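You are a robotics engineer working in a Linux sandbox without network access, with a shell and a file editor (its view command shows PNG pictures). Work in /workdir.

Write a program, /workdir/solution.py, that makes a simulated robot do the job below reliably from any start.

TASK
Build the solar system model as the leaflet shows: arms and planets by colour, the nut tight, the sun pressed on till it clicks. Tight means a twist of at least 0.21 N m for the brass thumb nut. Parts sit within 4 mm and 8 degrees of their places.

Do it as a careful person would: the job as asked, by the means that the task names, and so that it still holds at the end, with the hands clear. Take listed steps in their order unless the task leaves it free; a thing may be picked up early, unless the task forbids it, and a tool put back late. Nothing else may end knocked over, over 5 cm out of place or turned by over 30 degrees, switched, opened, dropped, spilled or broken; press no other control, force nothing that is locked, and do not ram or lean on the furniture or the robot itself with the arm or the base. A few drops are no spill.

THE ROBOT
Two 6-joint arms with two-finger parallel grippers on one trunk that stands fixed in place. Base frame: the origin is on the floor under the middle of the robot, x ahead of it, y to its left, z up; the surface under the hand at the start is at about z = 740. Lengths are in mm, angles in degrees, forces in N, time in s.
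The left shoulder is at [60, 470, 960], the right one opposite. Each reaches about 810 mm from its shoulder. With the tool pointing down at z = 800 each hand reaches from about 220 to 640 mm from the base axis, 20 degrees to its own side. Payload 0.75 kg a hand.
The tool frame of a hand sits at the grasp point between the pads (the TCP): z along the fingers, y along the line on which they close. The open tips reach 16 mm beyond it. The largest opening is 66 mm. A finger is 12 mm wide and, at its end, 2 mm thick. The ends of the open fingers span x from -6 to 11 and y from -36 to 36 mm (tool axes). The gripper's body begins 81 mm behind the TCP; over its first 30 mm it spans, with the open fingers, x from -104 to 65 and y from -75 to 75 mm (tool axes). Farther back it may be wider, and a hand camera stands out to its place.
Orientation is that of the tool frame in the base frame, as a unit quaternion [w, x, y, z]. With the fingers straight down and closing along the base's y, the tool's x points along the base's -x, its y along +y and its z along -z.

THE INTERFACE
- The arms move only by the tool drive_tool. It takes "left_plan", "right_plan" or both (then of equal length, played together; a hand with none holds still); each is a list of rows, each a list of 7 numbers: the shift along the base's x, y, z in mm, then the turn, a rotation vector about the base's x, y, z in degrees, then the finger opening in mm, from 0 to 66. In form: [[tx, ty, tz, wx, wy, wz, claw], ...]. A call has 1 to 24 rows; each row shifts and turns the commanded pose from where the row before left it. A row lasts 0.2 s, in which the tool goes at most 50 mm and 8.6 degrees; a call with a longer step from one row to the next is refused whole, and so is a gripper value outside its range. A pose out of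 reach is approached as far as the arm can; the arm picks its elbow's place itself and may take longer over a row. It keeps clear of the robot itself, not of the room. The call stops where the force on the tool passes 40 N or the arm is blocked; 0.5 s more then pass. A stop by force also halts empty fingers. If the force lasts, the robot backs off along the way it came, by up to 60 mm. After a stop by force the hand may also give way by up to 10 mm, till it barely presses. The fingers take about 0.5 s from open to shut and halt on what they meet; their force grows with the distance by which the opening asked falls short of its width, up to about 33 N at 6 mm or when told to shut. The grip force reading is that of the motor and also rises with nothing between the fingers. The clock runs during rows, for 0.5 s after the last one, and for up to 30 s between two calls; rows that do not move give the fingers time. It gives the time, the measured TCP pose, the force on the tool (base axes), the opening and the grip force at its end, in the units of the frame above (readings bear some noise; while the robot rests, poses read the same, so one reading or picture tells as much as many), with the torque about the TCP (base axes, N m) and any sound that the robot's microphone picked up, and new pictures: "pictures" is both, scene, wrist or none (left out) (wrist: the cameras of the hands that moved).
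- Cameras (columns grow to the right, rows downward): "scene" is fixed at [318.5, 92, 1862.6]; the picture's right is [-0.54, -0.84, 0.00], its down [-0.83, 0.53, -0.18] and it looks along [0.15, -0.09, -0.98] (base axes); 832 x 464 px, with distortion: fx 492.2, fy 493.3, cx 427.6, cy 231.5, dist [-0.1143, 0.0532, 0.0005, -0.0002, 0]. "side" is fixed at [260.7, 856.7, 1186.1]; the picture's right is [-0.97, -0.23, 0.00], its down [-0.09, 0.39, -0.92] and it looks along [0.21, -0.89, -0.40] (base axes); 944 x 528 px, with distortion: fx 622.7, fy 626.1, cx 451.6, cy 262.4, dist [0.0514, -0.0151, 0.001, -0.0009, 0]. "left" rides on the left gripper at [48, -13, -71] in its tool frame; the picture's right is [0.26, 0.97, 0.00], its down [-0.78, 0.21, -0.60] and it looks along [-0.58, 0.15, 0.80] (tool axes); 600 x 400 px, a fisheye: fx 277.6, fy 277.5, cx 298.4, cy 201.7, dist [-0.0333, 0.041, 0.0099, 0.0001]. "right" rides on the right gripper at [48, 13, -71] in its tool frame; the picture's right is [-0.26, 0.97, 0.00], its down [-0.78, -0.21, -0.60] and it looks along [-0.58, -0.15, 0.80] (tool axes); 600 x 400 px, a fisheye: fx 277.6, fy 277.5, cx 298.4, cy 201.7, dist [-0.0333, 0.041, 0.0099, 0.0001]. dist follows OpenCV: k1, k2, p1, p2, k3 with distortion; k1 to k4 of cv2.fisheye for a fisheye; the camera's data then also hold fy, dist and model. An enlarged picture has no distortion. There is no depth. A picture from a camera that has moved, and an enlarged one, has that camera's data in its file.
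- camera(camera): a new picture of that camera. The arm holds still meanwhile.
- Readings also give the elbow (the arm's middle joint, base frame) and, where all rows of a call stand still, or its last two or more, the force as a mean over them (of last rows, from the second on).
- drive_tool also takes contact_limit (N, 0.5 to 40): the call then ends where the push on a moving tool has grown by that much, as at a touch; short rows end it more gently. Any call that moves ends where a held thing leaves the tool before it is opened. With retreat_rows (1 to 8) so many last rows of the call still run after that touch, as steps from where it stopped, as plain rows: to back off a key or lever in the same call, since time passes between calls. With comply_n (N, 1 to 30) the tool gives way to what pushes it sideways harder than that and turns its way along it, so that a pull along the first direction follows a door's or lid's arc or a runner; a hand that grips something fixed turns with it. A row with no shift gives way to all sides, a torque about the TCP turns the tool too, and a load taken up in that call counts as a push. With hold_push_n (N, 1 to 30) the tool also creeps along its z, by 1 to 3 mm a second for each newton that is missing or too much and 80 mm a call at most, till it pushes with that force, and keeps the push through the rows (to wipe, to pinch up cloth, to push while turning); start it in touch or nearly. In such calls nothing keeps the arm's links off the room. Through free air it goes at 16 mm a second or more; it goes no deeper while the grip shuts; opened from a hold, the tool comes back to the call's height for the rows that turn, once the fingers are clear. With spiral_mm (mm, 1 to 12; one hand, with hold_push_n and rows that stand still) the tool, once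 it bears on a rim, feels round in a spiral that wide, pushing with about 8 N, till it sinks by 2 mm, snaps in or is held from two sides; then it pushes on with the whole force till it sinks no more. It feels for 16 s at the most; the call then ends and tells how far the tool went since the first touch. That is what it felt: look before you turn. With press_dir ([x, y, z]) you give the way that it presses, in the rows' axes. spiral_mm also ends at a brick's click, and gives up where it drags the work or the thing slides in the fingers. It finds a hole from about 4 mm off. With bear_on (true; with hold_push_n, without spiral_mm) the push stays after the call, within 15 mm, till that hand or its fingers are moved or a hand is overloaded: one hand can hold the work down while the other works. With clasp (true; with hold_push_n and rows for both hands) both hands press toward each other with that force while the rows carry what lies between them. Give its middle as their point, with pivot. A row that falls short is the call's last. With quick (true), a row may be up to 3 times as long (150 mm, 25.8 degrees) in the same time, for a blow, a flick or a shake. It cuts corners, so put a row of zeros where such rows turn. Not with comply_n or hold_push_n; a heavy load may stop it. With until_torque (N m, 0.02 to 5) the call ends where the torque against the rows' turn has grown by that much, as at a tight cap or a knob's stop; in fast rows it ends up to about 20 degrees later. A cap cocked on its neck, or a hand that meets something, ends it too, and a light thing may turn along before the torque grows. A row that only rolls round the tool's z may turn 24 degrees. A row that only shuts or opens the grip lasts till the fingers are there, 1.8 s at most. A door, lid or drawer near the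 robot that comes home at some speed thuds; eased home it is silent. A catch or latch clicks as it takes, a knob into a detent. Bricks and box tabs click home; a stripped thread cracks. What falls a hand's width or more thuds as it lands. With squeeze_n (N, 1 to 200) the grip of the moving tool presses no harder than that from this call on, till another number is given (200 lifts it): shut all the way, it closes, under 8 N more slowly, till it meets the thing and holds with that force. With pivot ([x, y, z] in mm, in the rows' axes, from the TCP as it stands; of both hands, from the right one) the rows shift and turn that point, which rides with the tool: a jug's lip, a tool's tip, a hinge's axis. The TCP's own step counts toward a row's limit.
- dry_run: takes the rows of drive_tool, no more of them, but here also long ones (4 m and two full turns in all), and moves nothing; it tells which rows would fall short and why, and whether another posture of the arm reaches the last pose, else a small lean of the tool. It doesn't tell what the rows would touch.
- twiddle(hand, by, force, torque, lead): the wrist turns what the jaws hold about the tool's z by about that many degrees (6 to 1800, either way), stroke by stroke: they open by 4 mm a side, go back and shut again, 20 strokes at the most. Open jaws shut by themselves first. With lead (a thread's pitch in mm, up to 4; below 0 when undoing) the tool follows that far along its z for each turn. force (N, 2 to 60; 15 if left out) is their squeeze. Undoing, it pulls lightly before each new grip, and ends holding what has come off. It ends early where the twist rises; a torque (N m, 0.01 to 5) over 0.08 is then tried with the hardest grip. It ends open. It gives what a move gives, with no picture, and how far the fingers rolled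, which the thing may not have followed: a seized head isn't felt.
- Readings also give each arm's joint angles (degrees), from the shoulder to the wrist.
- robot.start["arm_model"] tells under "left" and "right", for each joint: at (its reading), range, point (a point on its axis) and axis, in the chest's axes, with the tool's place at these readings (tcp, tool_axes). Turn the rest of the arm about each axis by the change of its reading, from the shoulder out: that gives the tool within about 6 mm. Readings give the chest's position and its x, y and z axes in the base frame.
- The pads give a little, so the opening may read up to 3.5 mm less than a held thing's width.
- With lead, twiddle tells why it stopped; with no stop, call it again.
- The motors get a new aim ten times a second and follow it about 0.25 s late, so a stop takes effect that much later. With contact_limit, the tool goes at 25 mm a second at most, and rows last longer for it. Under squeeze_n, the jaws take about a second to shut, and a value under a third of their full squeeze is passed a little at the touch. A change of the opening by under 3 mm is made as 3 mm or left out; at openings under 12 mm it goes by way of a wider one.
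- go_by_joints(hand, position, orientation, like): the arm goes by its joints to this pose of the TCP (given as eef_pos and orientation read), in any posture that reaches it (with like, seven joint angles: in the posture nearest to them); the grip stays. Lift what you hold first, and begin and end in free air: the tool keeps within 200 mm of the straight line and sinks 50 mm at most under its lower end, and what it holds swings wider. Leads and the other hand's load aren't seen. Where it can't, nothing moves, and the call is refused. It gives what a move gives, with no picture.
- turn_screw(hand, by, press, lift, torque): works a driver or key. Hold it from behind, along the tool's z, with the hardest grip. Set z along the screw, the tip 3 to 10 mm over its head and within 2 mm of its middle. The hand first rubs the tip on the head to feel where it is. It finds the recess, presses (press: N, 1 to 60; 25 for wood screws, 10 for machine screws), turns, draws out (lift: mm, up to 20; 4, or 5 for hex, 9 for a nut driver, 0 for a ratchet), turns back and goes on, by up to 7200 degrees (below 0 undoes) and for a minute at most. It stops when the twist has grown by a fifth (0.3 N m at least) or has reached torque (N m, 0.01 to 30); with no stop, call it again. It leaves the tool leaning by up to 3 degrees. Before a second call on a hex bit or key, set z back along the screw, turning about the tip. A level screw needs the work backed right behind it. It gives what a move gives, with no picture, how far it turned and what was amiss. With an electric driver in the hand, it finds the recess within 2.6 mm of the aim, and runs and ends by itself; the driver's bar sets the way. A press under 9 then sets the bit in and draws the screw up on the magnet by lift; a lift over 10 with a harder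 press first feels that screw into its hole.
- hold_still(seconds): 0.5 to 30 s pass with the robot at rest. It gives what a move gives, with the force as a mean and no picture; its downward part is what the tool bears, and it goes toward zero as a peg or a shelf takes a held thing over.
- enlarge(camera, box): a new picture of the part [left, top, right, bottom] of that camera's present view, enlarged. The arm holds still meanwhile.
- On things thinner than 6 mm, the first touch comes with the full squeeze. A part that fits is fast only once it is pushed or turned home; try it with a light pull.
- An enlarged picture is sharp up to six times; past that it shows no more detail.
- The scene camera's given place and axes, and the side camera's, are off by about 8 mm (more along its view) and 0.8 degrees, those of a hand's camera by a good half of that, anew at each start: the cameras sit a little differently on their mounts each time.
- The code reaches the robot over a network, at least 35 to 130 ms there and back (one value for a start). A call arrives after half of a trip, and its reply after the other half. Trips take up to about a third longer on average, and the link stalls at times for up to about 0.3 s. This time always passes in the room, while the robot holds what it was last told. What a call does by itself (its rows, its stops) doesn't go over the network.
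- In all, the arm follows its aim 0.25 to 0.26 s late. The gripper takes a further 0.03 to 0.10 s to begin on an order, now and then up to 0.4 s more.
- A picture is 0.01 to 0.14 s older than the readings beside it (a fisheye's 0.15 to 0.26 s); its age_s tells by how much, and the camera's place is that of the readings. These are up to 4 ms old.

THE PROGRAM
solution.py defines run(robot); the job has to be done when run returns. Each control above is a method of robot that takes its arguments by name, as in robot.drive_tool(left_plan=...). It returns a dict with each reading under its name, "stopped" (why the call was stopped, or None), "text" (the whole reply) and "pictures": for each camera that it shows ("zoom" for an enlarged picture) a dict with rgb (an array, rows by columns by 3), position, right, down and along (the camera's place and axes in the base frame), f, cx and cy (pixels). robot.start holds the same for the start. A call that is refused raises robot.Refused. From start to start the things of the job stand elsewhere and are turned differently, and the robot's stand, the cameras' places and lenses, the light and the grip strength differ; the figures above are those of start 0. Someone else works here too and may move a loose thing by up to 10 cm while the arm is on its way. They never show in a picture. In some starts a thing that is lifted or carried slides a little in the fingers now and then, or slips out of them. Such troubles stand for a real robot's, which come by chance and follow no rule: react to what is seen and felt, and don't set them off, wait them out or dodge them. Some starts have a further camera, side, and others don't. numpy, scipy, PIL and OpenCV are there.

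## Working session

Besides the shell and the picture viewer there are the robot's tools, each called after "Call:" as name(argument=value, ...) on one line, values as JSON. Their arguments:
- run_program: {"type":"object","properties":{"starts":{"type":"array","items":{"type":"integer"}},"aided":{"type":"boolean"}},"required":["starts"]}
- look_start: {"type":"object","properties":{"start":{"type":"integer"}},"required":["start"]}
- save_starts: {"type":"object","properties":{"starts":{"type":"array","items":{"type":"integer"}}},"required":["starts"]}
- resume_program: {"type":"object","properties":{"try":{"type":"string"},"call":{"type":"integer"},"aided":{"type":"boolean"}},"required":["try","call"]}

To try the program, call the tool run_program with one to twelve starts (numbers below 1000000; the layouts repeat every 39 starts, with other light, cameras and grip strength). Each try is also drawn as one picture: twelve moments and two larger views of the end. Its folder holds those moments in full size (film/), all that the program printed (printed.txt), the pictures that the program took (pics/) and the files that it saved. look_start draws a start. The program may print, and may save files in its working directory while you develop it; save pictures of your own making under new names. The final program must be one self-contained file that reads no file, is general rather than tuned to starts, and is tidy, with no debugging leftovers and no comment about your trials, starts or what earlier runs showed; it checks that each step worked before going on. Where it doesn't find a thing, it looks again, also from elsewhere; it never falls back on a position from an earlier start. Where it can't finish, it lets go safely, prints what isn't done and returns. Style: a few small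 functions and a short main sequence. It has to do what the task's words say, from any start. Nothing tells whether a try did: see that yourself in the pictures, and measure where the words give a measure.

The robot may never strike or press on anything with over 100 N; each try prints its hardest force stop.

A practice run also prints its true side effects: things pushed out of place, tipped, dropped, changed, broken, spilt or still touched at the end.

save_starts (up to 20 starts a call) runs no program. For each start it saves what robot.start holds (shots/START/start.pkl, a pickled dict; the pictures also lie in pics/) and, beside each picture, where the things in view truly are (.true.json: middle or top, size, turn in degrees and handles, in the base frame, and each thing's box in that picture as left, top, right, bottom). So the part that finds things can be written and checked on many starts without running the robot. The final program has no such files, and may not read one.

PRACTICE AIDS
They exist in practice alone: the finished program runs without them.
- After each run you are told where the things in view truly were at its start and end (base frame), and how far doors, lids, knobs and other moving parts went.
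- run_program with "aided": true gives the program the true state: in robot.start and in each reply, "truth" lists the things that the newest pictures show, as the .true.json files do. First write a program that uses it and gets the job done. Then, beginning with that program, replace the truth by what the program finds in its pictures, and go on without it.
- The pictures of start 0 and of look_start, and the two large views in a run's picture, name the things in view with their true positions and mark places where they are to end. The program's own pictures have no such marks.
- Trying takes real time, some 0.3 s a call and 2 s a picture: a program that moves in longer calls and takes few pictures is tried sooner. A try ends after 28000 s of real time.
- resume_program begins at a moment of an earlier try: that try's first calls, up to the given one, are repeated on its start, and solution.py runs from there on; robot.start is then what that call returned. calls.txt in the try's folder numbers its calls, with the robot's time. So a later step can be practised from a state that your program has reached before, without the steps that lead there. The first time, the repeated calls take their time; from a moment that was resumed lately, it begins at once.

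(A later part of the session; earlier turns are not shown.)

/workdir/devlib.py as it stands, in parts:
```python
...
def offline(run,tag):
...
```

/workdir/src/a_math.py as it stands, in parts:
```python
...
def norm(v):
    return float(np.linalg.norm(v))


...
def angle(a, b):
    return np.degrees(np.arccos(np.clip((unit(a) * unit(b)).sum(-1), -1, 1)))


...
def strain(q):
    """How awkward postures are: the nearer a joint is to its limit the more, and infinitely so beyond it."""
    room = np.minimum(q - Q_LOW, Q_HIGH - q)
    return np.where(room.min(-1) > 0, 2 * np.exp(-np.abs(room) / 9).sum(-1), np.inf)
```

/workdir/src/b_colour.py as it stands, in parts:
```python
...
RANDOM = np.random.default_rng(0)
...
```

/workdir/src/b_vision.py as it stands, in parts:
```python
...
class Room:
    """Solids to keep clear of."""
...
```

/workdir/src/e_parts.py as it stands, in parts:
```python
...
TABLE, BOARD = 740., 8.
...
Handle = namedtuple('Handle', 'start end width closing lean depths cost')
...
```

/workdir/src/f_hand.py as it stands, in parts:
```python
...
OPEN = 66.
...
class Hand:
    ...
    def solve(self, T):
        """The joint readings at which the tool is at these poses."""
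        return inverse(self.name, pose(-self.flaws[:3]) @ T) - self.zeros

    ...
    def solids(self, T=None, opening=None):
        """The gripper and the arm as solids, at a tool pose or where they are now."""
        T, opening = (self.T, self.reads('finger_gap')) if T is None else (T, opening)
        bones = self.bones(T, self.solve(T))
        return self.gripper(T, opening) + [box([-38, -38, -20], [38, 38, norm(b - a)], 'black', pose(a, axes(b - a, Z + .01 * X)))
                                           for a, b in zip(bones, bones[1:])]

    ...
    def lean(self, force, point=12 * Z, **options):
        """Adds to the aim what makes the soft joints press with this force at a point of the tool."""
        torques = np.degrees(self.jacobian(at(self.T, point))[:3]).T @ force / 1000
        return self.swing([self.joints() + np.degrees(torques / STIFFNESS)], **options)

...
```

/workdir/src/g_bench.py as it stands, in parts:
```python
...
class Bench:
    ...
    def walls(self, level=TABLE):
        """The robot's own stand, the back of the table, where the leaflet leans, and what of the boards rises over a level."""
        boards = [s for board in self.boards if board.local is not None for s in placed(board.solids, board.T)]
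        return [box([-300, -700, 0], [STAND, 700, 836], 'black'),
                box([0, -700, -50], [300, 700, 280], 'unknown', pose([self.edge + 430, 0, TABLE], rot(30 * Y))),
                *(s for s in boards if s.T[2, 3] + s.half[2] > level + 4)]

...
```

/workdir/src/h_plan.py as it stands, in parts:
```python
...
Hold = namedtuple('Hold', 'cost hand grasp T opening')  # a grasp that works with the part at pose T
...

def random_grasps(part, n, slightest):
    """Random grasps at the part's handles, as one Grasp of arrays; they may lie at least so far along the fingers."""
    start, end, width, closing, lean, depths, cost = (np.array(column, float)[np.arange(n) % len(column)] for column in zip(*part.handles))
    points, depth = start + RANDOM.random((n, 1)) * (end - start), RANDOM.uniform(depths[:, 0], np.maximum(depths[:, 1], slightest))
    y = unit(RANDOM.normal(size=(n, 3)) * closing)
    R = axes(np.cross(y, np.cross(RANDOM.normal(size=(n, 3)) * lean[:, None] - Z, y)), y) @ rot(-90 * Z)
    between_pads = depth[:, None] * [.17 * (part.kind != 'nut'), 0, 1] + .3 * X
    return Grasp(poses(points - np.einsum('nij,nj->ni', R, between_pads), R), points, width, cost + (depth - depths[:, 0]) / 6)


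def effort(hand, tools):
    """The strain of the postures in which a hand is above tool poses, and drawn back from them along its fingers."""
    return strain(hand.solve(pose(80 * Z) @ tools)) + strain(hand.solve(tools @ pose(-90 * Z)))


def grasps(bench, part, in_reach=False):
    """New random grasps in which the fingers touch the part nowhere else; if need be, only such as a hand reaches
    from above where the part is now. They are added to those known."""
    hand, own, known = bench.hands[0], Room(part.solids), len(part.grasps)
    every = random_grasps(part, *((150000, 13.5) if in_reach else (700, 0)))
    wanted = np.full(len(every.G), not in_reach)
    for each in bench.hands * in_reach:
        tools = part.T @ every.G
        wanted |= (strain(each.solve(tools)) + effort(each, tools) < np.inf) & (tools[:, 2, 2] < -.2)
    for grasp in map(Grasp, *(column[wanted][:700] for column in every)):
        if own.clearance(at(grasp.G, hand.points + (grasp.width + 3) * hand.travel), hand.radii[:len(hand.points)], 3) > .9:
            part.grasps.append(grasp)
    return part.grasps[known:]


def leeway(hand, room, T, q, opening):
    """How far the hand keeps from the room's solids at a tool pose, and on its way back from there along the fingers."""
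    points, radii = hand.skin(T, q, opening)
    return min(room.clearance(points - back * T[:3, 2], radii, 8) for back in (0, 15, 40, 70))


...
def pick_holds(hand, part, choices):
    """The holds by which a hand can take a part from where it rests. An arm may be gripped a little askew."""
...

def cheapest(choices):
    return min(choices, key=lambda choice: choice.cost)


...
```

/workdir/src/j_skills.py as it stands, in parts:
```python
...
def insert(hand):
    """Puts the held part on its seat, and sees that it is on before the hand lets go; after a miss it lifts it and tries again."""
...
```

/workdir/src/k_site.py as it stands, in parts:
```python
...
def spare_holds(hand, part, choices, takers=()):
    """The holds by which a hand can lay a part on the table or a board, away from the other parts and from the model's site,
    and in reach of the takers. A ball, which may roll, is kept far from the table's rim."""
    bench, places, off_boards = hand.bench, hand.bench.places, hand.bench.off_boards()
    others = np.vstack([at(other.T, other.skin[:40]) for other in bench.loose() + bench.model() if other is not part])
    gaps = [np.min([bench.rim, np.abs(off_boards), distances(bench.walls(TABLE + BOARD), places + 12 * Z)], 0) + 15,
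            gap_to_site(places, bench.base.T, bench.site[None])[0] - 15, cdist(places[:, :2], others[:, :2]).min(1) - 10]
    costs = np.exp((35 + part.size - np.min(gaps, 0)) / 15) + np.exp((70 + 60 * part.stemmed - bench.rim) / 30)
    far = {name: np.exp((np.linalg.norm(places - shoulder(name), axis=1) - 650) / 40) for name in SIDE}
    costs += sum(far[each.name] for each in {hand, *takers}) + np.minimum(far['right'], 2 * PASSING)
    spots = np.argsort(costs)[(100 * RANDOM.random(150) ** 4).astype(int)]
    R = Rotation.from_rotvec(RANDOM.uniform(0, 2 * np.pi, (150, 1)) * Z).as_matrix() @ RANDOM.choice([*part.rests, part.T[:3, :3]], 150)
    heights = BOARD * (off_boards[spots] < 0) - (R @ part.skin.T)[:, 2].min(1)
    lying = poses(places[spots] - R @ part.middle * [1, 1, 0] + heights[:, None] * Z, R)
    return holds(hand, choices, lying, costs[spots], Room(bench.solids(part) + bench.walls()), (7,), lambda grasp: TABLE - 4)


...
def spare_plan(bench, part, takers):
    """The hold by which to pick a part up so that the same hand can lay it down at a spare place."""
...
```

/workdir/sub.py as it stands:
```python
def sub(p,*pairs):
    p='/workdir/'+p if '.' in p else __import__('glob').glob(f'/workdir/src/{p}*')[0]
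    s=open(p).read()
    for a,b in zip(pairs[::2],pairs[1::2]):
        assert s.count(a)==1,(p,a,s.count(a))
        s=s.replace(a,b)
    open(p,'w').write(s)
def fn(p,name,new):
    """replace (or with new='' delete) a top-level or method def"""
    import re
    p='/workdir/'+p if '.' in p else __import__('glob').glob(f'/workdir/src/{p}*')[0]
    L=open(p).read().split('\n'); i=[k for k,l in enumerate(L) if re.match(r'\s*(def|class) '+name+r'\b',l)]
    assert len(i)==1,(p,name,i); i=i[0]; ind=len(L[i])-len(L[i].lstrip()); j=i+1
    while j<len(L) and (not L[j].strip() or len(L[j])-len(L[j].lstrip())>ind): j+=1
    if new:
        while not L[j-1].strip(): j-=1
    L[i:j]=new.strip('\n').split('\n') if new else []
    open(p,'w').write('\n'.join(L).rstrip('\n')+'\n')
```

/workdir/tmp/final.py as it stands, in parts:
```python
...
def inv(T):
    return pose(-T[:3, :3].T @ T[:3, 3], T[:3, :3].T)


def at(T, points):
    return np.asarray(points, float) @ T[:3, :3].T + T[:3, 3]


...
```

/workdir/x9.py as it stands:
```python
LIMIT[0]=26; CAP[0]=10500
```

```bash
cd /workdir && cat src/i_*.py src/b_colour.py
```

```text
# ---------------------------------------------------------------- looking
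def table_edge(view):
    """How far ahead the table begins: where the floor's colour ends."""
    x, y = np.meshgrid(np.arange(STAND, 420), np.arange(-450., 450, 15))
    floor = BELIEF[PAINT['floor'], view.cell(view.pixels(np.stack([x, y, 0 * x + TABLE], -1)))].sum(0)
    return x[0, (floor - floor.max() / 4).cumsum().argmax()]


def cover(board, places, wood, allowed):
    """The greatest share of a board that lies on wood in a map of the table, and the board's pose there."""
    around, best = places - places[len(places) // 2, len(places[0]) // 2] + Z, (-1., None)
    for R in (rot(yaw * Z) for yaw in range(-44, 45, 2)):
        shape = board.solids[0].distance(around @ R) < 0
        shares = cv2.filter2D(wood, -1, shape / shape.sum(), borderType=cv2.BORDER_CONSTANT) * allowed
        if shares.max() > best[0]:
            best = shares.max(), pose(places.reshape(-1, 3)[shares.argmax()], R)
    return best


def map_table(bench, view):
    """Notes roughly where the two boards lie, and how far each place of the table is from its rim."""
    places = np.stack(np.meshgrid(bench.edge + np.arange(-5., 440, 10), np.arange(-750., 750, 10), [TABLE]), -1)[:, :, 0]
    pixels = view.pixels(places)
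    table, wood = (BELIEF[PAINT[paint], view.cell(pixels)] * view.inside(pixels) for paint in ('table', 'wood'))
    for board, side in zip(bench.boards, (1, -1)):
        share, T = cover(board, places, np.sqrt(wood), side * places[..., 1] > 60)
        note('board share', share, T[:3, 3], bearing(T[:3, 0]))
        if share < .15:
            raise Trouble('a board is not to be seen from above')
        board.put(T)
    top = cv2.morphologyEx((table + wood > .5).view(np.uint8), cv2.MORPH_OPEN, np.ones((3, 3), np.uint8))
    outlines = cv2.findContours(top, cv2.RETR_EXTERNAL, cv2.CHAIN_APPROX_SIMPLE)[0]
    top = cv2.fillConvexPoly(0 * top, cv2.convexHull(max(outlines, key=cv2.contourArea)), 1)
    top[:, [0, -1]] = top[[0, -1]] = 0
    bench.places, bench.rim = places.reshape(-1, 3), 10 * cv2.distanceTransform(top, cv2.DIST_L2, 5).ravel() - 5


def overview(bench):
    """Parks both hands and joins enlarged views from above into one sharp picture of the table, at a pixel to the mm."""
    for hand in bench.hands:
        park(hand)
    whole = View(bench.call('camera', camera='scene')['pictures']['scene'])
    bench.edge, eye = table_edge(whole), whole.T[:3, 3]
    y, x = np.meshgrid(np.arange(640., -640, -1), np.arange(bench.edge + 470, STAND - 30, -1))
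    points = np.stack([x, y, 0 * x + TABLE], -1)
    rgb, tiles = np.zeros(points.shape, np.float32), np.clip(whole.pixels(points) // (whole.size / 3), 0, 2) @ [1, 3]
    for tile in np.unique(tiles):
        frame = np.clip((np.array([[-.03], [1.03]]) + [tile % 3, tile // 3]) * whole.size / 3, 0, whole.size - 1).astype(int)
        zoom = bench.call('enlarge', camera='scene', box=frame.ravel().tolist())['pictures']['zoom']
        rgb[tiles == tile] = sample(zoom['rgb'], View(zoom).pixels(points[tiles == tile]))
    view = View(dict(rgb=rgb, position=eye, along=-Z, right=-Y, f=eye[2] - TABLE, cx=y[0, 0] - eye[1], cy=x[0, 0] - eye[0]))
    view.hiders = [solid for hand in bench.hands for solid in hand.solids()]
    keep(view)
    return [view]


def sweep(bench):
    """Wide views of all the table with the hands' cameras."""
    views = []
    for y, x in ((400, 110), (400, 300), (130, 300), (130, 110), (-130, 110), (-130, 300), (-400, 300), (-400, 110)):
        place = np.array([bench.edge + x, y, TABLE])
        hand, points = bench.free_hand(place), place + 120 * np.array([X, Y, -X, -Y])
        travel(hand, vantage(hand, points, hand.other.solids(), lambda sights, q: (angle(sights, -Z) / 30) ** 2, (280, 400)), rest=3)
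        views.append(hand.picture(place, 190))
    return views


def pick_out(bench, parts, views):
    """Notes where each of the parts shows best in views of the table; a place counts for less
    where another part accounts for what is seen, or where a closer look has failed before."""
    def worth(view, part, match):
        eye, misses = view.T[:3, 3], sum(norm(miss - at(match.T, part.middle)) < 30 for miss in part.misses)
        covered = cast(bench.solids() + view.hiders, eye, unit(at(match.T, part.core) - eye))[0] >= 0
        return match.score * (1 - .8 * covered.mean()) * .3 ** misses

    def promise(view, part, guesses):
        scores = glance([view], part, guesses)
        return worth(view, part, Match(guesses[scores.argmax()], scores.max()))

    model, found = [s for part in bench.model() for s in placed(part.solids, part.T)], []
    for part in parts:
        part.put(None)
        for view in views:
            patches = sorted((seeds(view, part, pixels) for pixels in spots(view, part, bench.on_table)), key=lambda guesses: -promise(view, part, guesses))
            found += [(view, part, match) for i, guesses in enumerate(patches[:7]) for match in best_fits([view], part, guesses, model, 1 + (i < 2))]
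    while found:
        view, part, match = max(found, key=lambda sighting: worth(*sighting))
        note('picked out', part.name, worth(view, part, match), match.score, at(match.T, part.middle), int(angle(match.T[:3, 2], Z)))
        if len(parts) == 1 or worth(view, part, match) > .1:
            part.put(match.T)
        found = [sighting for sighting in found if sighting[1] is not part]


def upright(T):
    return pose([*T[:2, 3], TABLE], rot(bearing(T[:3, 0]) * Z))


def find_base(view, base, fitted=()):
    """The base's pose from one view of all of it, and the share of its outline that is seen; fitted are the solids on it."""
    navy = np.argwhere(BELIEF[PAINT['navy']][view.cells[::3, ::3]] > .5)[:, ::-1] * 3
    places = view.on_level(navy, TABLE + 18)
    if len(places) < 50:
        return None, 0.
    middles = RANDOM.choice(places, 1500) + 62 * unit(RANDOM.normal(size=(1500, 3)) * [1, 1, 0])
    middle = middles[(np.abs(cdist(middles, RANDOM.choice(places, 1500)) - 63) < 16).sum(1).argmax()]
    guesses = upright(pose(middle)) @ base.spins
    T = fit([view], base.solids[:2], guesses[0], spread([8, 8, .1], .1), (), reaches([view], guesses[0], 10))[0]
    guesses = upright(T) @ base.spins
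    T = guesses[glance([view], base, guesses).argmax()]
    T, _, share, _ = fit([view], base.solids, T, spread([3, 3, .1], [.1, .1, 4]), placed(fitted, T), reaches([view], T, 4))
    return upright(T), share


def sight_base(view, base, reach):
    """The base's pose as a view shows it, its covariance and the share of its outline seen."""
    return fit([view], base.solids, slide(view, base.solids, base.T, (), reach)[0], spread(10, 4), (), (14, 10, 7, 4, 3))[:3]


def base_from_above(bench):
    """Notes the base's pose as the overview shows it, and returns the overview."""
    views = overview(bench)
    T, share = find_base(views[0], bench.base, bench.fitted())
    note('base from above', share, None if T is None else (T[:3, 3], bearing(T[:3, 0])))
    if share < .3:
        raise Trouble('the base is not to be seen from above')
    bench.base.put(T)
    return views


def calibrate(hand):
    """Looks at the base in many postures. Finds the arm's flaws from where it shows, and the camera's colour cast."""
    base, hand.sightings, hand.cast, failures = hand.bench.base, [], None, 0
    hand.set_flaws(np.zeros(42))
    while len(hand.sightings) < 12:
        known = np.array([sighting[0].joints for sighting in hand.sightings] or [hand.joints() + 90])
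        rough = len(hand.sightings) < 2

        def wish(sights, q):
            return 2 * (angle(sights, -Z) > 58) - cdist(q * [4, 3, 2, 1, 1, .6], known * [4, 3, 2, 1, 1, .6]).min(1) / 25

        travel(hand, vantage(hand, at(base.T, base.core), [], wish, (190, 380), 90 if rough else 45), rest=3)
        view = hand.picture(at(base.T, 30 * Z), 135 if rough else 100)
        T, covariance, share = sight_base(view, base, 60 if rough else 20)
        note('calibrate', hand.name, share, gap_between(base.T, T))
        failures = 0 if share > .37 else failures + 1
        if failures == 3:
            raise Trouble(f'the {hand.name} camera does not make out the base')
        if not failures:
            hand.sightings.append((view, inv(view.T) @ T, base.T, np.linalg.inv(np.linalg.cholesky(covariance + spread(.2, .08)))))
            hand.find_flaws()
    hand.sightings, hand.cast = [], np.median([sighting[0].cast for sighting in hand.sightings], 0)


def sameness(sights, points, views):
    """The cost of lines of sight to the points that are like those of earlier views."""
    return sum(2.5 * np.exp(-(angle(sights, points.mean(0) - view.T[:3, 3]) / 40) ** 2) for view in views)


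def look(hand, part, earlier=(), span=(170, 280)):
    """A view of a part from a side that differs from those of the earlier views."""
    bench, T, hand.opening = hand.bench, part.T, OPEN
    points = at(T, part.core)

    def wish(sights, q):
        along = np.abs(sights @ T[:3, 0]) if part.kind == 'arm' else 0
        return ((angle(sights, -Z) - 42) / 22) ** 2 + along + sameness(sights, points, earlier)

    travel(hand, vantage(hand, points, bench.solids(part) + bench.walls()[:1] + hand.other.solids(), wish, span), rest=3)
    return hand.picture(at(T, part.middle), part.size + 22)


def locate_base(bench):
    """Makes out the base's pose afresh with a free hand's camera; if need be it is first looked for from above."""
    base, views = bench.base, []
    for count in range(6):
        if count == 3:
            base_from_above(bench)
        views.append(look(bench.free_hand(base.centre), base, views, (220, 330)))
        T, share = find_base(views[-1], base, bench.fitted())
        note('locate base', share, None if T is None else gap_between(base.T, T))
        if share > .47 - .03 * count:
            return base.put(T)
    raise Trouble('the base is not to be seen')


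def locate_board(bench, board):
    """Makes out a board's pose with a hand's camera."""
    hand, views = bench.free_hand(board.centre), []
    for _ in range(3):
        views.append(look(hand, board, views, (330, 430)))
    T = fit(views, board.solids[:1], board.T, spread([8, 8, 2], [.3, .3, 3]), bench.solids(), reaches(views, board.T, 16))[0]
    note('board', gap_between(board.T, T))
    board.put(upright(T))


def outdone(bench, part, T, views):
    """Whether another part is known to be where this one seems to be, and suits the views better."""
    for other in bench.loose() + bench.model():
        if other is not part and np.mean(distances(placed(other.solids, other.T), at(T, part.core)) < 0) > .25:
            ours, theirs = (refine(views, each, place, about_middle(each, place, 2, 3), bench.solids(part, other)).score
                            for each, place in ((part, T), (other, other.T)))
            note('contest', part.name, ours, other.name, theirs)
            if theirs > ours:
                return True
    return False


def sight_loose(bench, part, views, centre):
    """The best match in close views for a part that lies near a centre, stands where it is thought to be or is on its seat."""
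    hiders, guesses = bench.solids(part), [part.T] + [part.goal for on in bench.model() if on is part.on]
    found = find(views, part, lambda places: np.linalg.norm(places - centre, axis=1) < part.size + 60, hiders)
    found += [track(views, part, T, about_middle(part, T, 3, 5), hiders) for T in guesses if norm(at(T, part.middle) - centre) < 120]
    for match in sorted(found, key=lambda match: -match.score):
        if not outdone(bench, part, match.T, views):
            return aim_stem(views, part, match, hiders)
    return Match(part.T, 0.)


def look_closely(bench, part):
    """Notes a loose part's pose as close views show it, and returns these; none if it is not where it is thought to be.
    A faint match counts double if it stays at one place from all sides."""
    hand, centre, views, places = bench.free_hand(part.centre), part.centre, [], []
    for count in range(1, 5):
        views = views[-2:] + [look(hand, part, views)]
        if count > 1:
            T, score, plain = sight_loose(bench, part, views, centre)
            places.append(at(T, part.middle))
            score *= 1 + (count == 4 and np.ptp(places, axis=0).max() < 2)
            note('locate', part.name, count, score, at(T, part.middle), int(angle(T[:3, 2], Z)), norm(at(T, part.middle) - part.centre))
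            if score > .15:
                part.put(T)
            if score > .5 - .08 * count and (plain or count == 4):
                return views
            if score < .04 * count - .04:
                break
    part.misses.append(centre)


def locate(bench, part):
    """Finds a loose part, where it was or else anywhere on the table. Returns close views that show it."""
    for search in (None, overview, overview, sweep, overview, sweep):
        if search:
            pick_out(bench, [part], search(bench))
        if part.local is not None and (views := look_closely(bench, part)):
            part.misses = []
            return views
    raise Hopeless(f'the {part.name} is nowhere to be seen')


def sight_arm(views, parts, prior, hiders):
    """The pose of an arm with the parts on it, the share of their outline seen, and the views shifted to agree on it.
    An arm may swivel in its socket; by how much it has is noted."""
    arm, found = parts[0], []
    tops = [s for part in parts[1:] for s in placed(part.solids, inv(arm.T) @ part.T)]
    swivels = np.degrees(np.arange(-20, 21, 5) / arm.tip[0])
    for guess in [arm.T, *(arm.goal @ turn(swivel * Z) for swivel in swivels[np.abs(swivels) < 8])]:
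        T, _, share, shifted = fit(views, arm.solids + tops, guess, prior, hiders, reaches(views, guess @ pose(arm.tip), 4))
        found.append((share * overlap(shifted, arm, T, placed(tops, T) + hiders), T, share, shifted))
        if found[0][0] > .4:
            break
    note('  arm', arm.name, [(round(f[0], 2), round(f[2], 2), round(at(inv(arm.goal) @ f[1], arm.tip)[1], 1)) for f in found])
    _, T, share, shifted = max(found, key=lambda sighting: sighting[0])
    if share > .25:
        arm.put(arm.goal @ turn(bearing(at(inv(arm.goal) @ T, arm.tip)) * Z), arm.on)
    return T, share, shifted


def look_over(bench, parts):
    """Looks at the model from above. It notes how the arms have swivelled; parts that do not show in their places count as loose again."""
    view, base = overview(bench)[0], bench.base
    view.slack = 4
    T, _, _, views = fit([view], base.solids, base.T, spread(.1, [.1, .1, 1]), placed(bench.fitted(), base.T))
    views[0].slack = .3
    base.put(upright(T))
    for arm in bench.arms():
        sight_arm(views, bench.load(arm), spread([1, 1, .3], [.1, .1, 2]), bench.solids(*bench.load(arm)))
    note('look over', {part.name: round(overlap(views, part, part.T, bench.solids(part)), 2) for part in parts})
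    for part in [part for part in parts if overlap(views, part, part.T, bench.solids(part)) < .3]:
        part.put(part.T)


# ---------------------------------------------------------------- colours
# Each paint: its colour in good light, how much it may gleam, and how common it is in a picture.
PAINTS = {
    'table': ((196, 183, 160), .02, 8), 'wood': ((216, 180, 122), .02, 8), 'black': ((34, 33, 33), .02, 2),
    'floor': ((150, 75, 48), .03, 1), 'navy': ((34, 44, 92), .06, 1), 'brass': ((160, 118, 22), .03, 1),
    'brown': ((140, 82, 46), .02, 1), 'sun': ((236, 168, 20), .03, 1), 'grey': ((120, 120, 126), .15, 1),
    'white': ((222, 218, 216), .08, 1), 'blue': ((32, 82, 172), .15, 1), 'red': ((190, 34, 40), .15, 1),
    'orange': ((226, 114, 46), .15, 1), 'yellow': ((212, 180, 48), .15, 1), 'teal': ((36, 160, 154), .15, 1),
    'purple': ((112, 60, 170), .15, 1), 'hole': ((44, 34, 20), .0, .2), 'stone': ((158, 153, 147), .1, .3),
    'rust': ((178, 54, 38), .1, .5), 'amber': ((208, 126, 50), .05, .5), 'gold': ((200, 164, 44), .08, .5)}
PAINT = {name: i for i, name in enumerate([*PAINTS, 'unknown'])}
UNKNOWN = PAINT['unknown']
PALE = [PAINT[name] for name in ('grey', 'white', 'stone')]
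LIT_BOARD = (212, 181, 133)
BINS = np.array([72, 72, 14])
RANDOM = np.random.default_rng(0)


def tint(rgb):
    """Red and blue against green, and the brightness, all as logarithms."""
    logs = np.log(rgb + 6.)
    return np.stack([logs[..., 0] - logs[..., 1], logs[..., 2] - logs[..., 1], logs.max(-1)], -1)


def colour_cell(rgb):
    t = tint(rgb)
    place = np.concatenate([.5 + np.arcsinh(t[..., :2] / .3) / 6, (t[..., 2:] - 2.8) / 2.8], -1)
    return np.clip(place * BINS, 0, BINS - 1).astype(np.int32) @ np.array([BINS[1] * BINS[2], BINS[2], 1], np.int32)


def paint_beliefs(exposure, n=100000):
    """For each paint and each cell of the colour space: the belief that a pixel shows that paint, where it is looked for."""
    odds = []
    for colour, gleam, _ in PAINTS.values():
        shade = exposure * np.exp(RANDOM.triangular(-2.6, -.1, .7, (n, 1)))
        white = shade * RANDOM.exponential(1, (n, 1)) * RANDOM.choice([.006, gleam, 4 * gleam], (n, 1), p=[.67, .25, .08])
        light = shade * (np.array(colour) / 255 * RANDOM.normal(1, .022, (n, 3))) ** 2.2 + white
        rgb = np.clip(255 * light ** (1 / 2.2) + RANDOM.normal(0, 1.5, (n, 3)), 0, 255)
        counts = np.bincount(colour_cell(rgb), minlength=BINS.prod()).reshape(BINS) / n
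        odds.append((.9 * gaussian_filter(counts, .6) + .1 * gaussian_filter(counts, (2.5, 2.5, 1))).ravel())
    odds, weight = np.array(odds), np.array([[paint[2]] for paint in PAINTS.values()])
    others = (odds * weight).sum(0) - weight * odds
    odds[PAINT['grey']] = np.maximum(odds[PAINT['grey']], .7 * odds[PAINT['white']])  # a flat grey face can glare white
    beliefs = 6 * odds / (others + 6 * odds + 1e-5)
    return np.vstack([beliefs, 0 * beliefs[0]]).astype(np.float32)


BELIEF = np.hstack([paint_beliefs(exposure) for exposure in (1, 2.5)])


def belief_columns(rgb, cast):
    """For each pixel of a picture, its column of BELIEF; the second half of the columns is for overexposed pictures."""
    glaring = np.percentile(rgb[::4, ::4, 1], 85) > 240
    return colour_cell(np.where(rgb > 250, rgb, rgb * np.exp(-np.insert(cast, 1, 0)).astype(np.float32))) + np.int32(glaring * BINS.prod())


def white_balance(rgb):
    """The colour cast that best accounts for the table, and for the wood on it, in a picture that shows much of the table."""
    t = tint(rgb[::3, ::3].reshape(-1, 3))
    t, steps = t[(t[:, 2] > 4.3) & (t[:, 2] < 5.5), :2], np.linspace(-.25, .25, 101)
    table, wood = (np.histogram2d(*(t - tint(np.array(colour))[:2]).T, [steps, steps])[0] for colour in (PAINTS['table'][0], LIT_BOARD))
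    casts = np.stack(np.meshgrid(steps[1:], steps[1:], indexing='ij'), -1) - .0025
    votes = gaussian_filter(table + wood / 2 + 1e-3, 4) * np.exp(-(casts ** 2).sum(-1) / .06)
    return casts.reshape(-1, 2)[votes.argmax()]
```

```bash
cd /workdir && cat > tmp/a1.py <<'EOF'
import sys; sys.path.insert(0,'/workdir')
from devlib import *
import devlib
b=offline('045_start26','nut'); p=b.parts['sun']
p.handles=[Handle(0*Z,0*Z,56.4,X+Y+Z,9,(5,9),0)]
p.grasps=[]
ch=grasps(b,p,True); print(len(ch))
for h in b.hands:
    ph=pick_holds(h,p,ch); sh=spare_holds(h,p,ch,b.hands)
    print(h.name,sum(x.cost<np.inf for x in ph),sum(x.cost<np.inf for x in sh))
h=b.hands[1]
skin=at(p.T,p.skin)
rooms={'parts':Room(b.solids(p)),'walls':Room(b.walls(skin[:,2].min()))}
rows=[]
for g in ch[:30]:
    T=p.T@g.G; q=h.solve(T)
    pts,rad=h.skin(T,q,min(g.width+10,OPEN))
    k=(pts[:,2]-2*np.minimum(rad,10)).argmin()
    print(int(angle(T[:3,2],-Z)),q.round(),round(float(strain(q)),1),round(float(effort(h,T)),1),round((pts[:,2]-2*np.minimum(rad,10)).min()-TABLE,1),at(inv(T),pts[k]).round(),[round(float(leeway(h,r,T,q,min(g.width+10,OPEN))),1) for r in rooms.values()],g.width, T[:3,1].round(2))
for n,x in b.parts.items():
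    if norm(x.centre-p.centre)<200: print(n,x.centre)
print([x.T[:3,3] for x in b.boards], b.base.T[:3,3])
EOF
./py tmp/a1.py 2>&1 | cut -c1-220
```

```text
26
left 0 6
right 2 4
58 [  32.   69.   47.   65.   12. -159.] 4.2 3.4 -5.1 [ 8. 35. 16.] [8.0, 4.2] 56.4 [-0.41 -0.32 -0.86]
61 [ 32.  69.  49.  83.  11. -32.] 3.9 3.4 -7.5 [ 24. -75. -73.] [8.0, 1.3] 56.4 [-0.07  0.66  0.75]
55 [ 39.  69.  45. -47.  15. 119.] 3.3 5.2 -2.8 [  8. -35.  16.] [8.0, 8.0] 56.4 [0.31 0.58 0.76]
59 [32. 69. 48. 72. 11. 48.] 4.0 3.4 -8.2 [-30. -59. -42.] [8.0, -7.5] 56.4 [ 0.71 -0.16  0.69]
62 [ 32.  69.  50.  90.  13. 115.] 3.6 3.0 -22.2 [-104.   23.  -96.] [-3.7, -4.1] 56.4 [ 0.42 -0.76 -0.49]
64 [  39.   69.   52. -114.   11.  -37.] 3.8 3.6 -31.9 [-104.   23.  -96.] [-6.4, 8.0] 56.4 [ 0.22 -0.9  -0.38]
64 [  39.   69.   51. -108.   12. -123.] 3.6 3.3 -14.2 [-22. -75. -73.] [1.5, -8.1] 56.4 [ 0.55 -0.37  0.75]
62 [  39.   69.   51. -100.   10.  155.] 4.2 4.2 -8.2 [ 24. -75. -73.] [1.6, 8.0] 56.4 [0.06 0.72 0.69]
57 [ 39.  69.  47. -60.  12. -24.] 3.6 3.3 -4.2 [ 8. 35. 16.] [0.5, 8.0] 56.4 [-0.49 -0.2  -0.85]
59 [ 39.  69.  47. -68.  11. -76.] 3.9 3.5 -15.8 [-104.   23.  -96.] [-6.3, 8.0] 56.4 [ 0.11 -0.89 -0.45]
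63 [ 32.  69.  51. 102.  11. 125.] 3.9 3.8 -13.5 [-30.  59. -42.] [-6.9, -4.8] 56.4 [ 0.14 -0.67 -0.73]
60 [ 39.  69.  49. -81.  12. 148.] 3.7 4.0 -7.7 [ 24. -75. -73.] [8.0, 8.0] 56.4 [0.21 0.61 0.77]
57 [33. 69. 47. 50. 10. -5.] 3.9 3.9 -0.8 [  8. -35.  16.] [8.0, 6.4] 56.4 [-0.1   0.74  0.67]
64 [  32.   69.   51.  101.   13. -106.] 3.5 3.0 -0.6 [ 63.   2. -72.] [8.0, 8.0] 56.4 [-0.7   0.72  0.06]
62 [  32.   69.   50.   90.   12. -164.] 4.5 3.4 -12.3 [ 24.  75. -73.] [8.0, 7.6] 56.4 [-0.6 -0.  -0.8]
65 [ 32.  69.  52. 117.  12. -30.] 3.7 3.5 -17.3 [-22. -75. -73.] [8.0, -3.9] 56.4 [0.34 0.24 0.91]
58 [ 39.  69.  47. -61.  12. -78.] 3.8 3.5 -10.3 [-104.   23.  -96.] [-5.4, 8.0] 56.4 [ 0.06 -0.86 -0.5 ]
63 [  32.   69.   51.   97.   12. -168.] 5.0 3.5 -12.3 [ 24.  75. -73.] [8.0, 8.0] 56.4 [-0.61  0.04 -0.79]
63 [ 32.  69.  50.  97.  10. -14.] 4.0 3.5 -11.8 [-22. -75. -73.] [8.0, -3.4] 56.4 [0.33 0.31 0.89]
62 [  39.   69.   51.  -98.   11. -138.] 3.8 4.3 -12.5 [-22. -75. -73.] [-2.9, -0.4] 56.4 [ 0.56 -0.29  0.77]
58 [ 33.  69.  47.  60.  11. -89.] 3.8 3.7 4.6 [ 63.  24. -72.] [8.0, 8.0] 56.4 [-0.78  0.53 -0.32]
61 [ 39.  69.  49. -85.  12. 115.] 3.7 3.9 8.5 [  8. -35.  16.] [8.0, 8.0] 56.4 [-0.18  0.91  0.36]
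57 [32. 69. 46. 57. 14. 14.] 3.5 3.1 -4.4 [  8. -35.  16.] [8.0, 2.9] 56.4 [0.23 0.51 0.83]
65 [  39.   69.   52. -119.   13.  -11.] 3.5 3.2 -21.4 [-104.   23.  -96.] [-7.4, 8.0] 56.4 [ 0.02 -0.76 -0.65]
62 [32. 69. 51. 97. 11. 99.] 3.7 3.2 -27.9 [-104.   23.  -96.] [5.8, -8.3] 56.4 [ 0.51 -0.78 -0.37]
63 [  39.   69.   50. -102.   10.  -30.] 4.0 3.6 -16.6 [-104.   23.  -96.] [-9.1, 8.0] 56.4 [ 0.02 -0.78 -0.62]
sun [675.38 -50.14 766.96]
[array([492.36, 342.79, 740.  ]), array([ 493.73, -282.45,  740.  ])] [359.97 -64.69 740.  ]
```

```bash
cd /workdir && cat > tmp/e1.py <<'EOF'
from sub import *
sub('h_','''def random_grasps(part, n, slightest):
    """Random grasps at the part's handles, as one Grasp of arrays; they may lie at least so far along the fingers."""
''','''def random_grasps(part, n, anyhow):
    """Random grasps at the part's handles, as one Grasp of arrays; if anyhow, also slight ones and such as are not square to a ball's stem."""
''','''np.maximum(depths[:, 1], slightest))
''','''np.maximum(depths[:, 1], 13.5 * anyhow))
    if anyhow and part.stemmed:
        closing[~points.any(1)], lean[:] = 1, 9
''','''random_grasps(part, *((150000, 13.5) if in_reach else (700, 0)))''','''random_grasps(part, 200000 if in_reach else 700, in_reach)''',
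'''def cheapest(choices):
    return min(choices, key=lambda choice: choice.cost)''','''def cheapest(choices):
    return min(choices, key=lambda choice: choice.cost, default=Hold(np.inf, None, None, None, None))''')
sub('k_','''    R = Rotation.from_rotvec(RANDOM.uniform(0, 2 * np.pi, (150, 1)) * Z).as_matrix() @ RANDOM.choice([*part.rests, part.T[:3, :3]], 150)
''','''    yaws, rolls = (Rotation.from_rotvec(RANDOM.uniform(0, most, (150, 1)) * Z, degrees=True).as_matrix() for most in (360, 360 * part.stemmed))
    R = yaws @ RANDOM.choice([*part.rests, part.T[:3, :3]], 150) @ rolls
''')
EOF
PYTHONPATH=. python3 tmp/e1.py; cat > tmp/a1.py <<'EOF'
import sys; sys.path.insert(0,'/workdir')
from devlib import *
import devlib
for r,tag,nm in (('045_start26','nut','sun'),('045_start26','earth_arm','venus arm'),('045_start26','earth_arm','jupiter')):
    b=offline(r,tag); p=b.parts[nm]
    for k in range(3):
        t=time.time()
        try: h=spare_plan(b,p,b.hands); print(nm,round(time.time()-t,1),round(h.cost,1),h.hand.name,h.hand.solve(h.T@h.grasp.G).round(),inv(h.grasp.G)[:3,3].round(1),h.opening)
        except Trouble as e: print(e,len(p.grasps),time.time()-t)
EOF
./mk x9.py; ./py tmp/a1.py 2>&1 | cut -c1-220
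```

```text
SPARE sun 634 27.104256403092627 (right c5.7 p[0. 0. 0.] w56.4 z[ 0.9 -0.3 -0.2] lean58 o66.0)
sun 10.0 5.7 right [ 39.  69.  46. -63.  12.  82.] [ 2.4  0.  12.4] 66.0
SPARE sun 650 27.940710096490296 (right c5.7 p[0. 0. 0.] w56.4 z[ 0.8 -0.3 -0.5] lean58 o66.0)
sun 10.9 5.7 right [ 32.  69.  46.  57.  13. -66.] [ 2.5  0.  13. ] 66.0
SPARE sun 640 28.14510290645995 (right c5.8 p[0. 0. 0.] w56.4 z[ 0.9 -0.3 -0.2] lean58 o66.0)
sun 10.6 5.8 right [ 39.  69.  46. -60.  13. 100.] [ 2.4  0.  12.5] 66.0
SPARE venus arm 978 16.306046658259085 (left c5.8 p[13.  0.  5.] w10.0 z[-0.3 -1.   0. ] lean20 o20.0)
venus arm 12.7 5.8 left [ -7.  58.  57.  20.  55. -25.] [-9.8 -5.  17.5] 20.0
SPARE venus arm 1688 15.793514125561153 (left c5.4 p[13.  0.  5.] w10.0 z[-0.2 -1.   0. ] lean11 o20.0)
venus arm 25.8 5.4 left [ -2.  58.  54.   4.  57. -13.] [-10.3  -5.   16.5] 20.0
SPARE venus arm 995 17.442971625272698 (left c7.1 p[13.  0.  5.] w10.0 z[-0.2 -1.   0. ] lean15 o20.0)
venus arm 13.2 7.1 left [ -6.  62.  47.  16.  66. 159.] [15.7  5.  15.9] 20.0
SPARE jupiter 1938 22.19094043734319 (right c0.9 p[0. 0. 0.] w46.0 z[-0.  -0.5 -0.9] lean27 o64.0)
jupiter 27.7 0.9 right [ 44.  31. 105. -31.  58. 104.] [1.2 0.  5.4] 64.0
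SPARE jupiter 1936 22.20925704019116 (right c0.9 p[0. 0. 0.] w46.0 z[-0.2  0.4 -0.9] lean28 o64.0)
jupiter 27.6 0.9 right [ 19.  32. 104.  28.  59. -47.] [1.2 0.  5.3] 64.0
SPARE jupiter 1957 22.249605000383557 (right c0.8 p[0. 0. 0.] w46.0 z[-0.1  0.4 -0.9] lean25 o64.0)
jupiter 27.1 0.8 right [ 20.  31. 104.  25.  58.  23.] [ 1.2 -0.   5.3] 64.0
```

```bash
cd /workdir && ./mk x9.py && python3 -c "import solution" && python3 -m pyflakes solution.py 2>/dev/null | head; cp -r src src_bak_0850; df -h /workdir | tail -1; du -sh runs
```

```text
/dev/vda        252G   14G   68G  17% /
12G	runs
```

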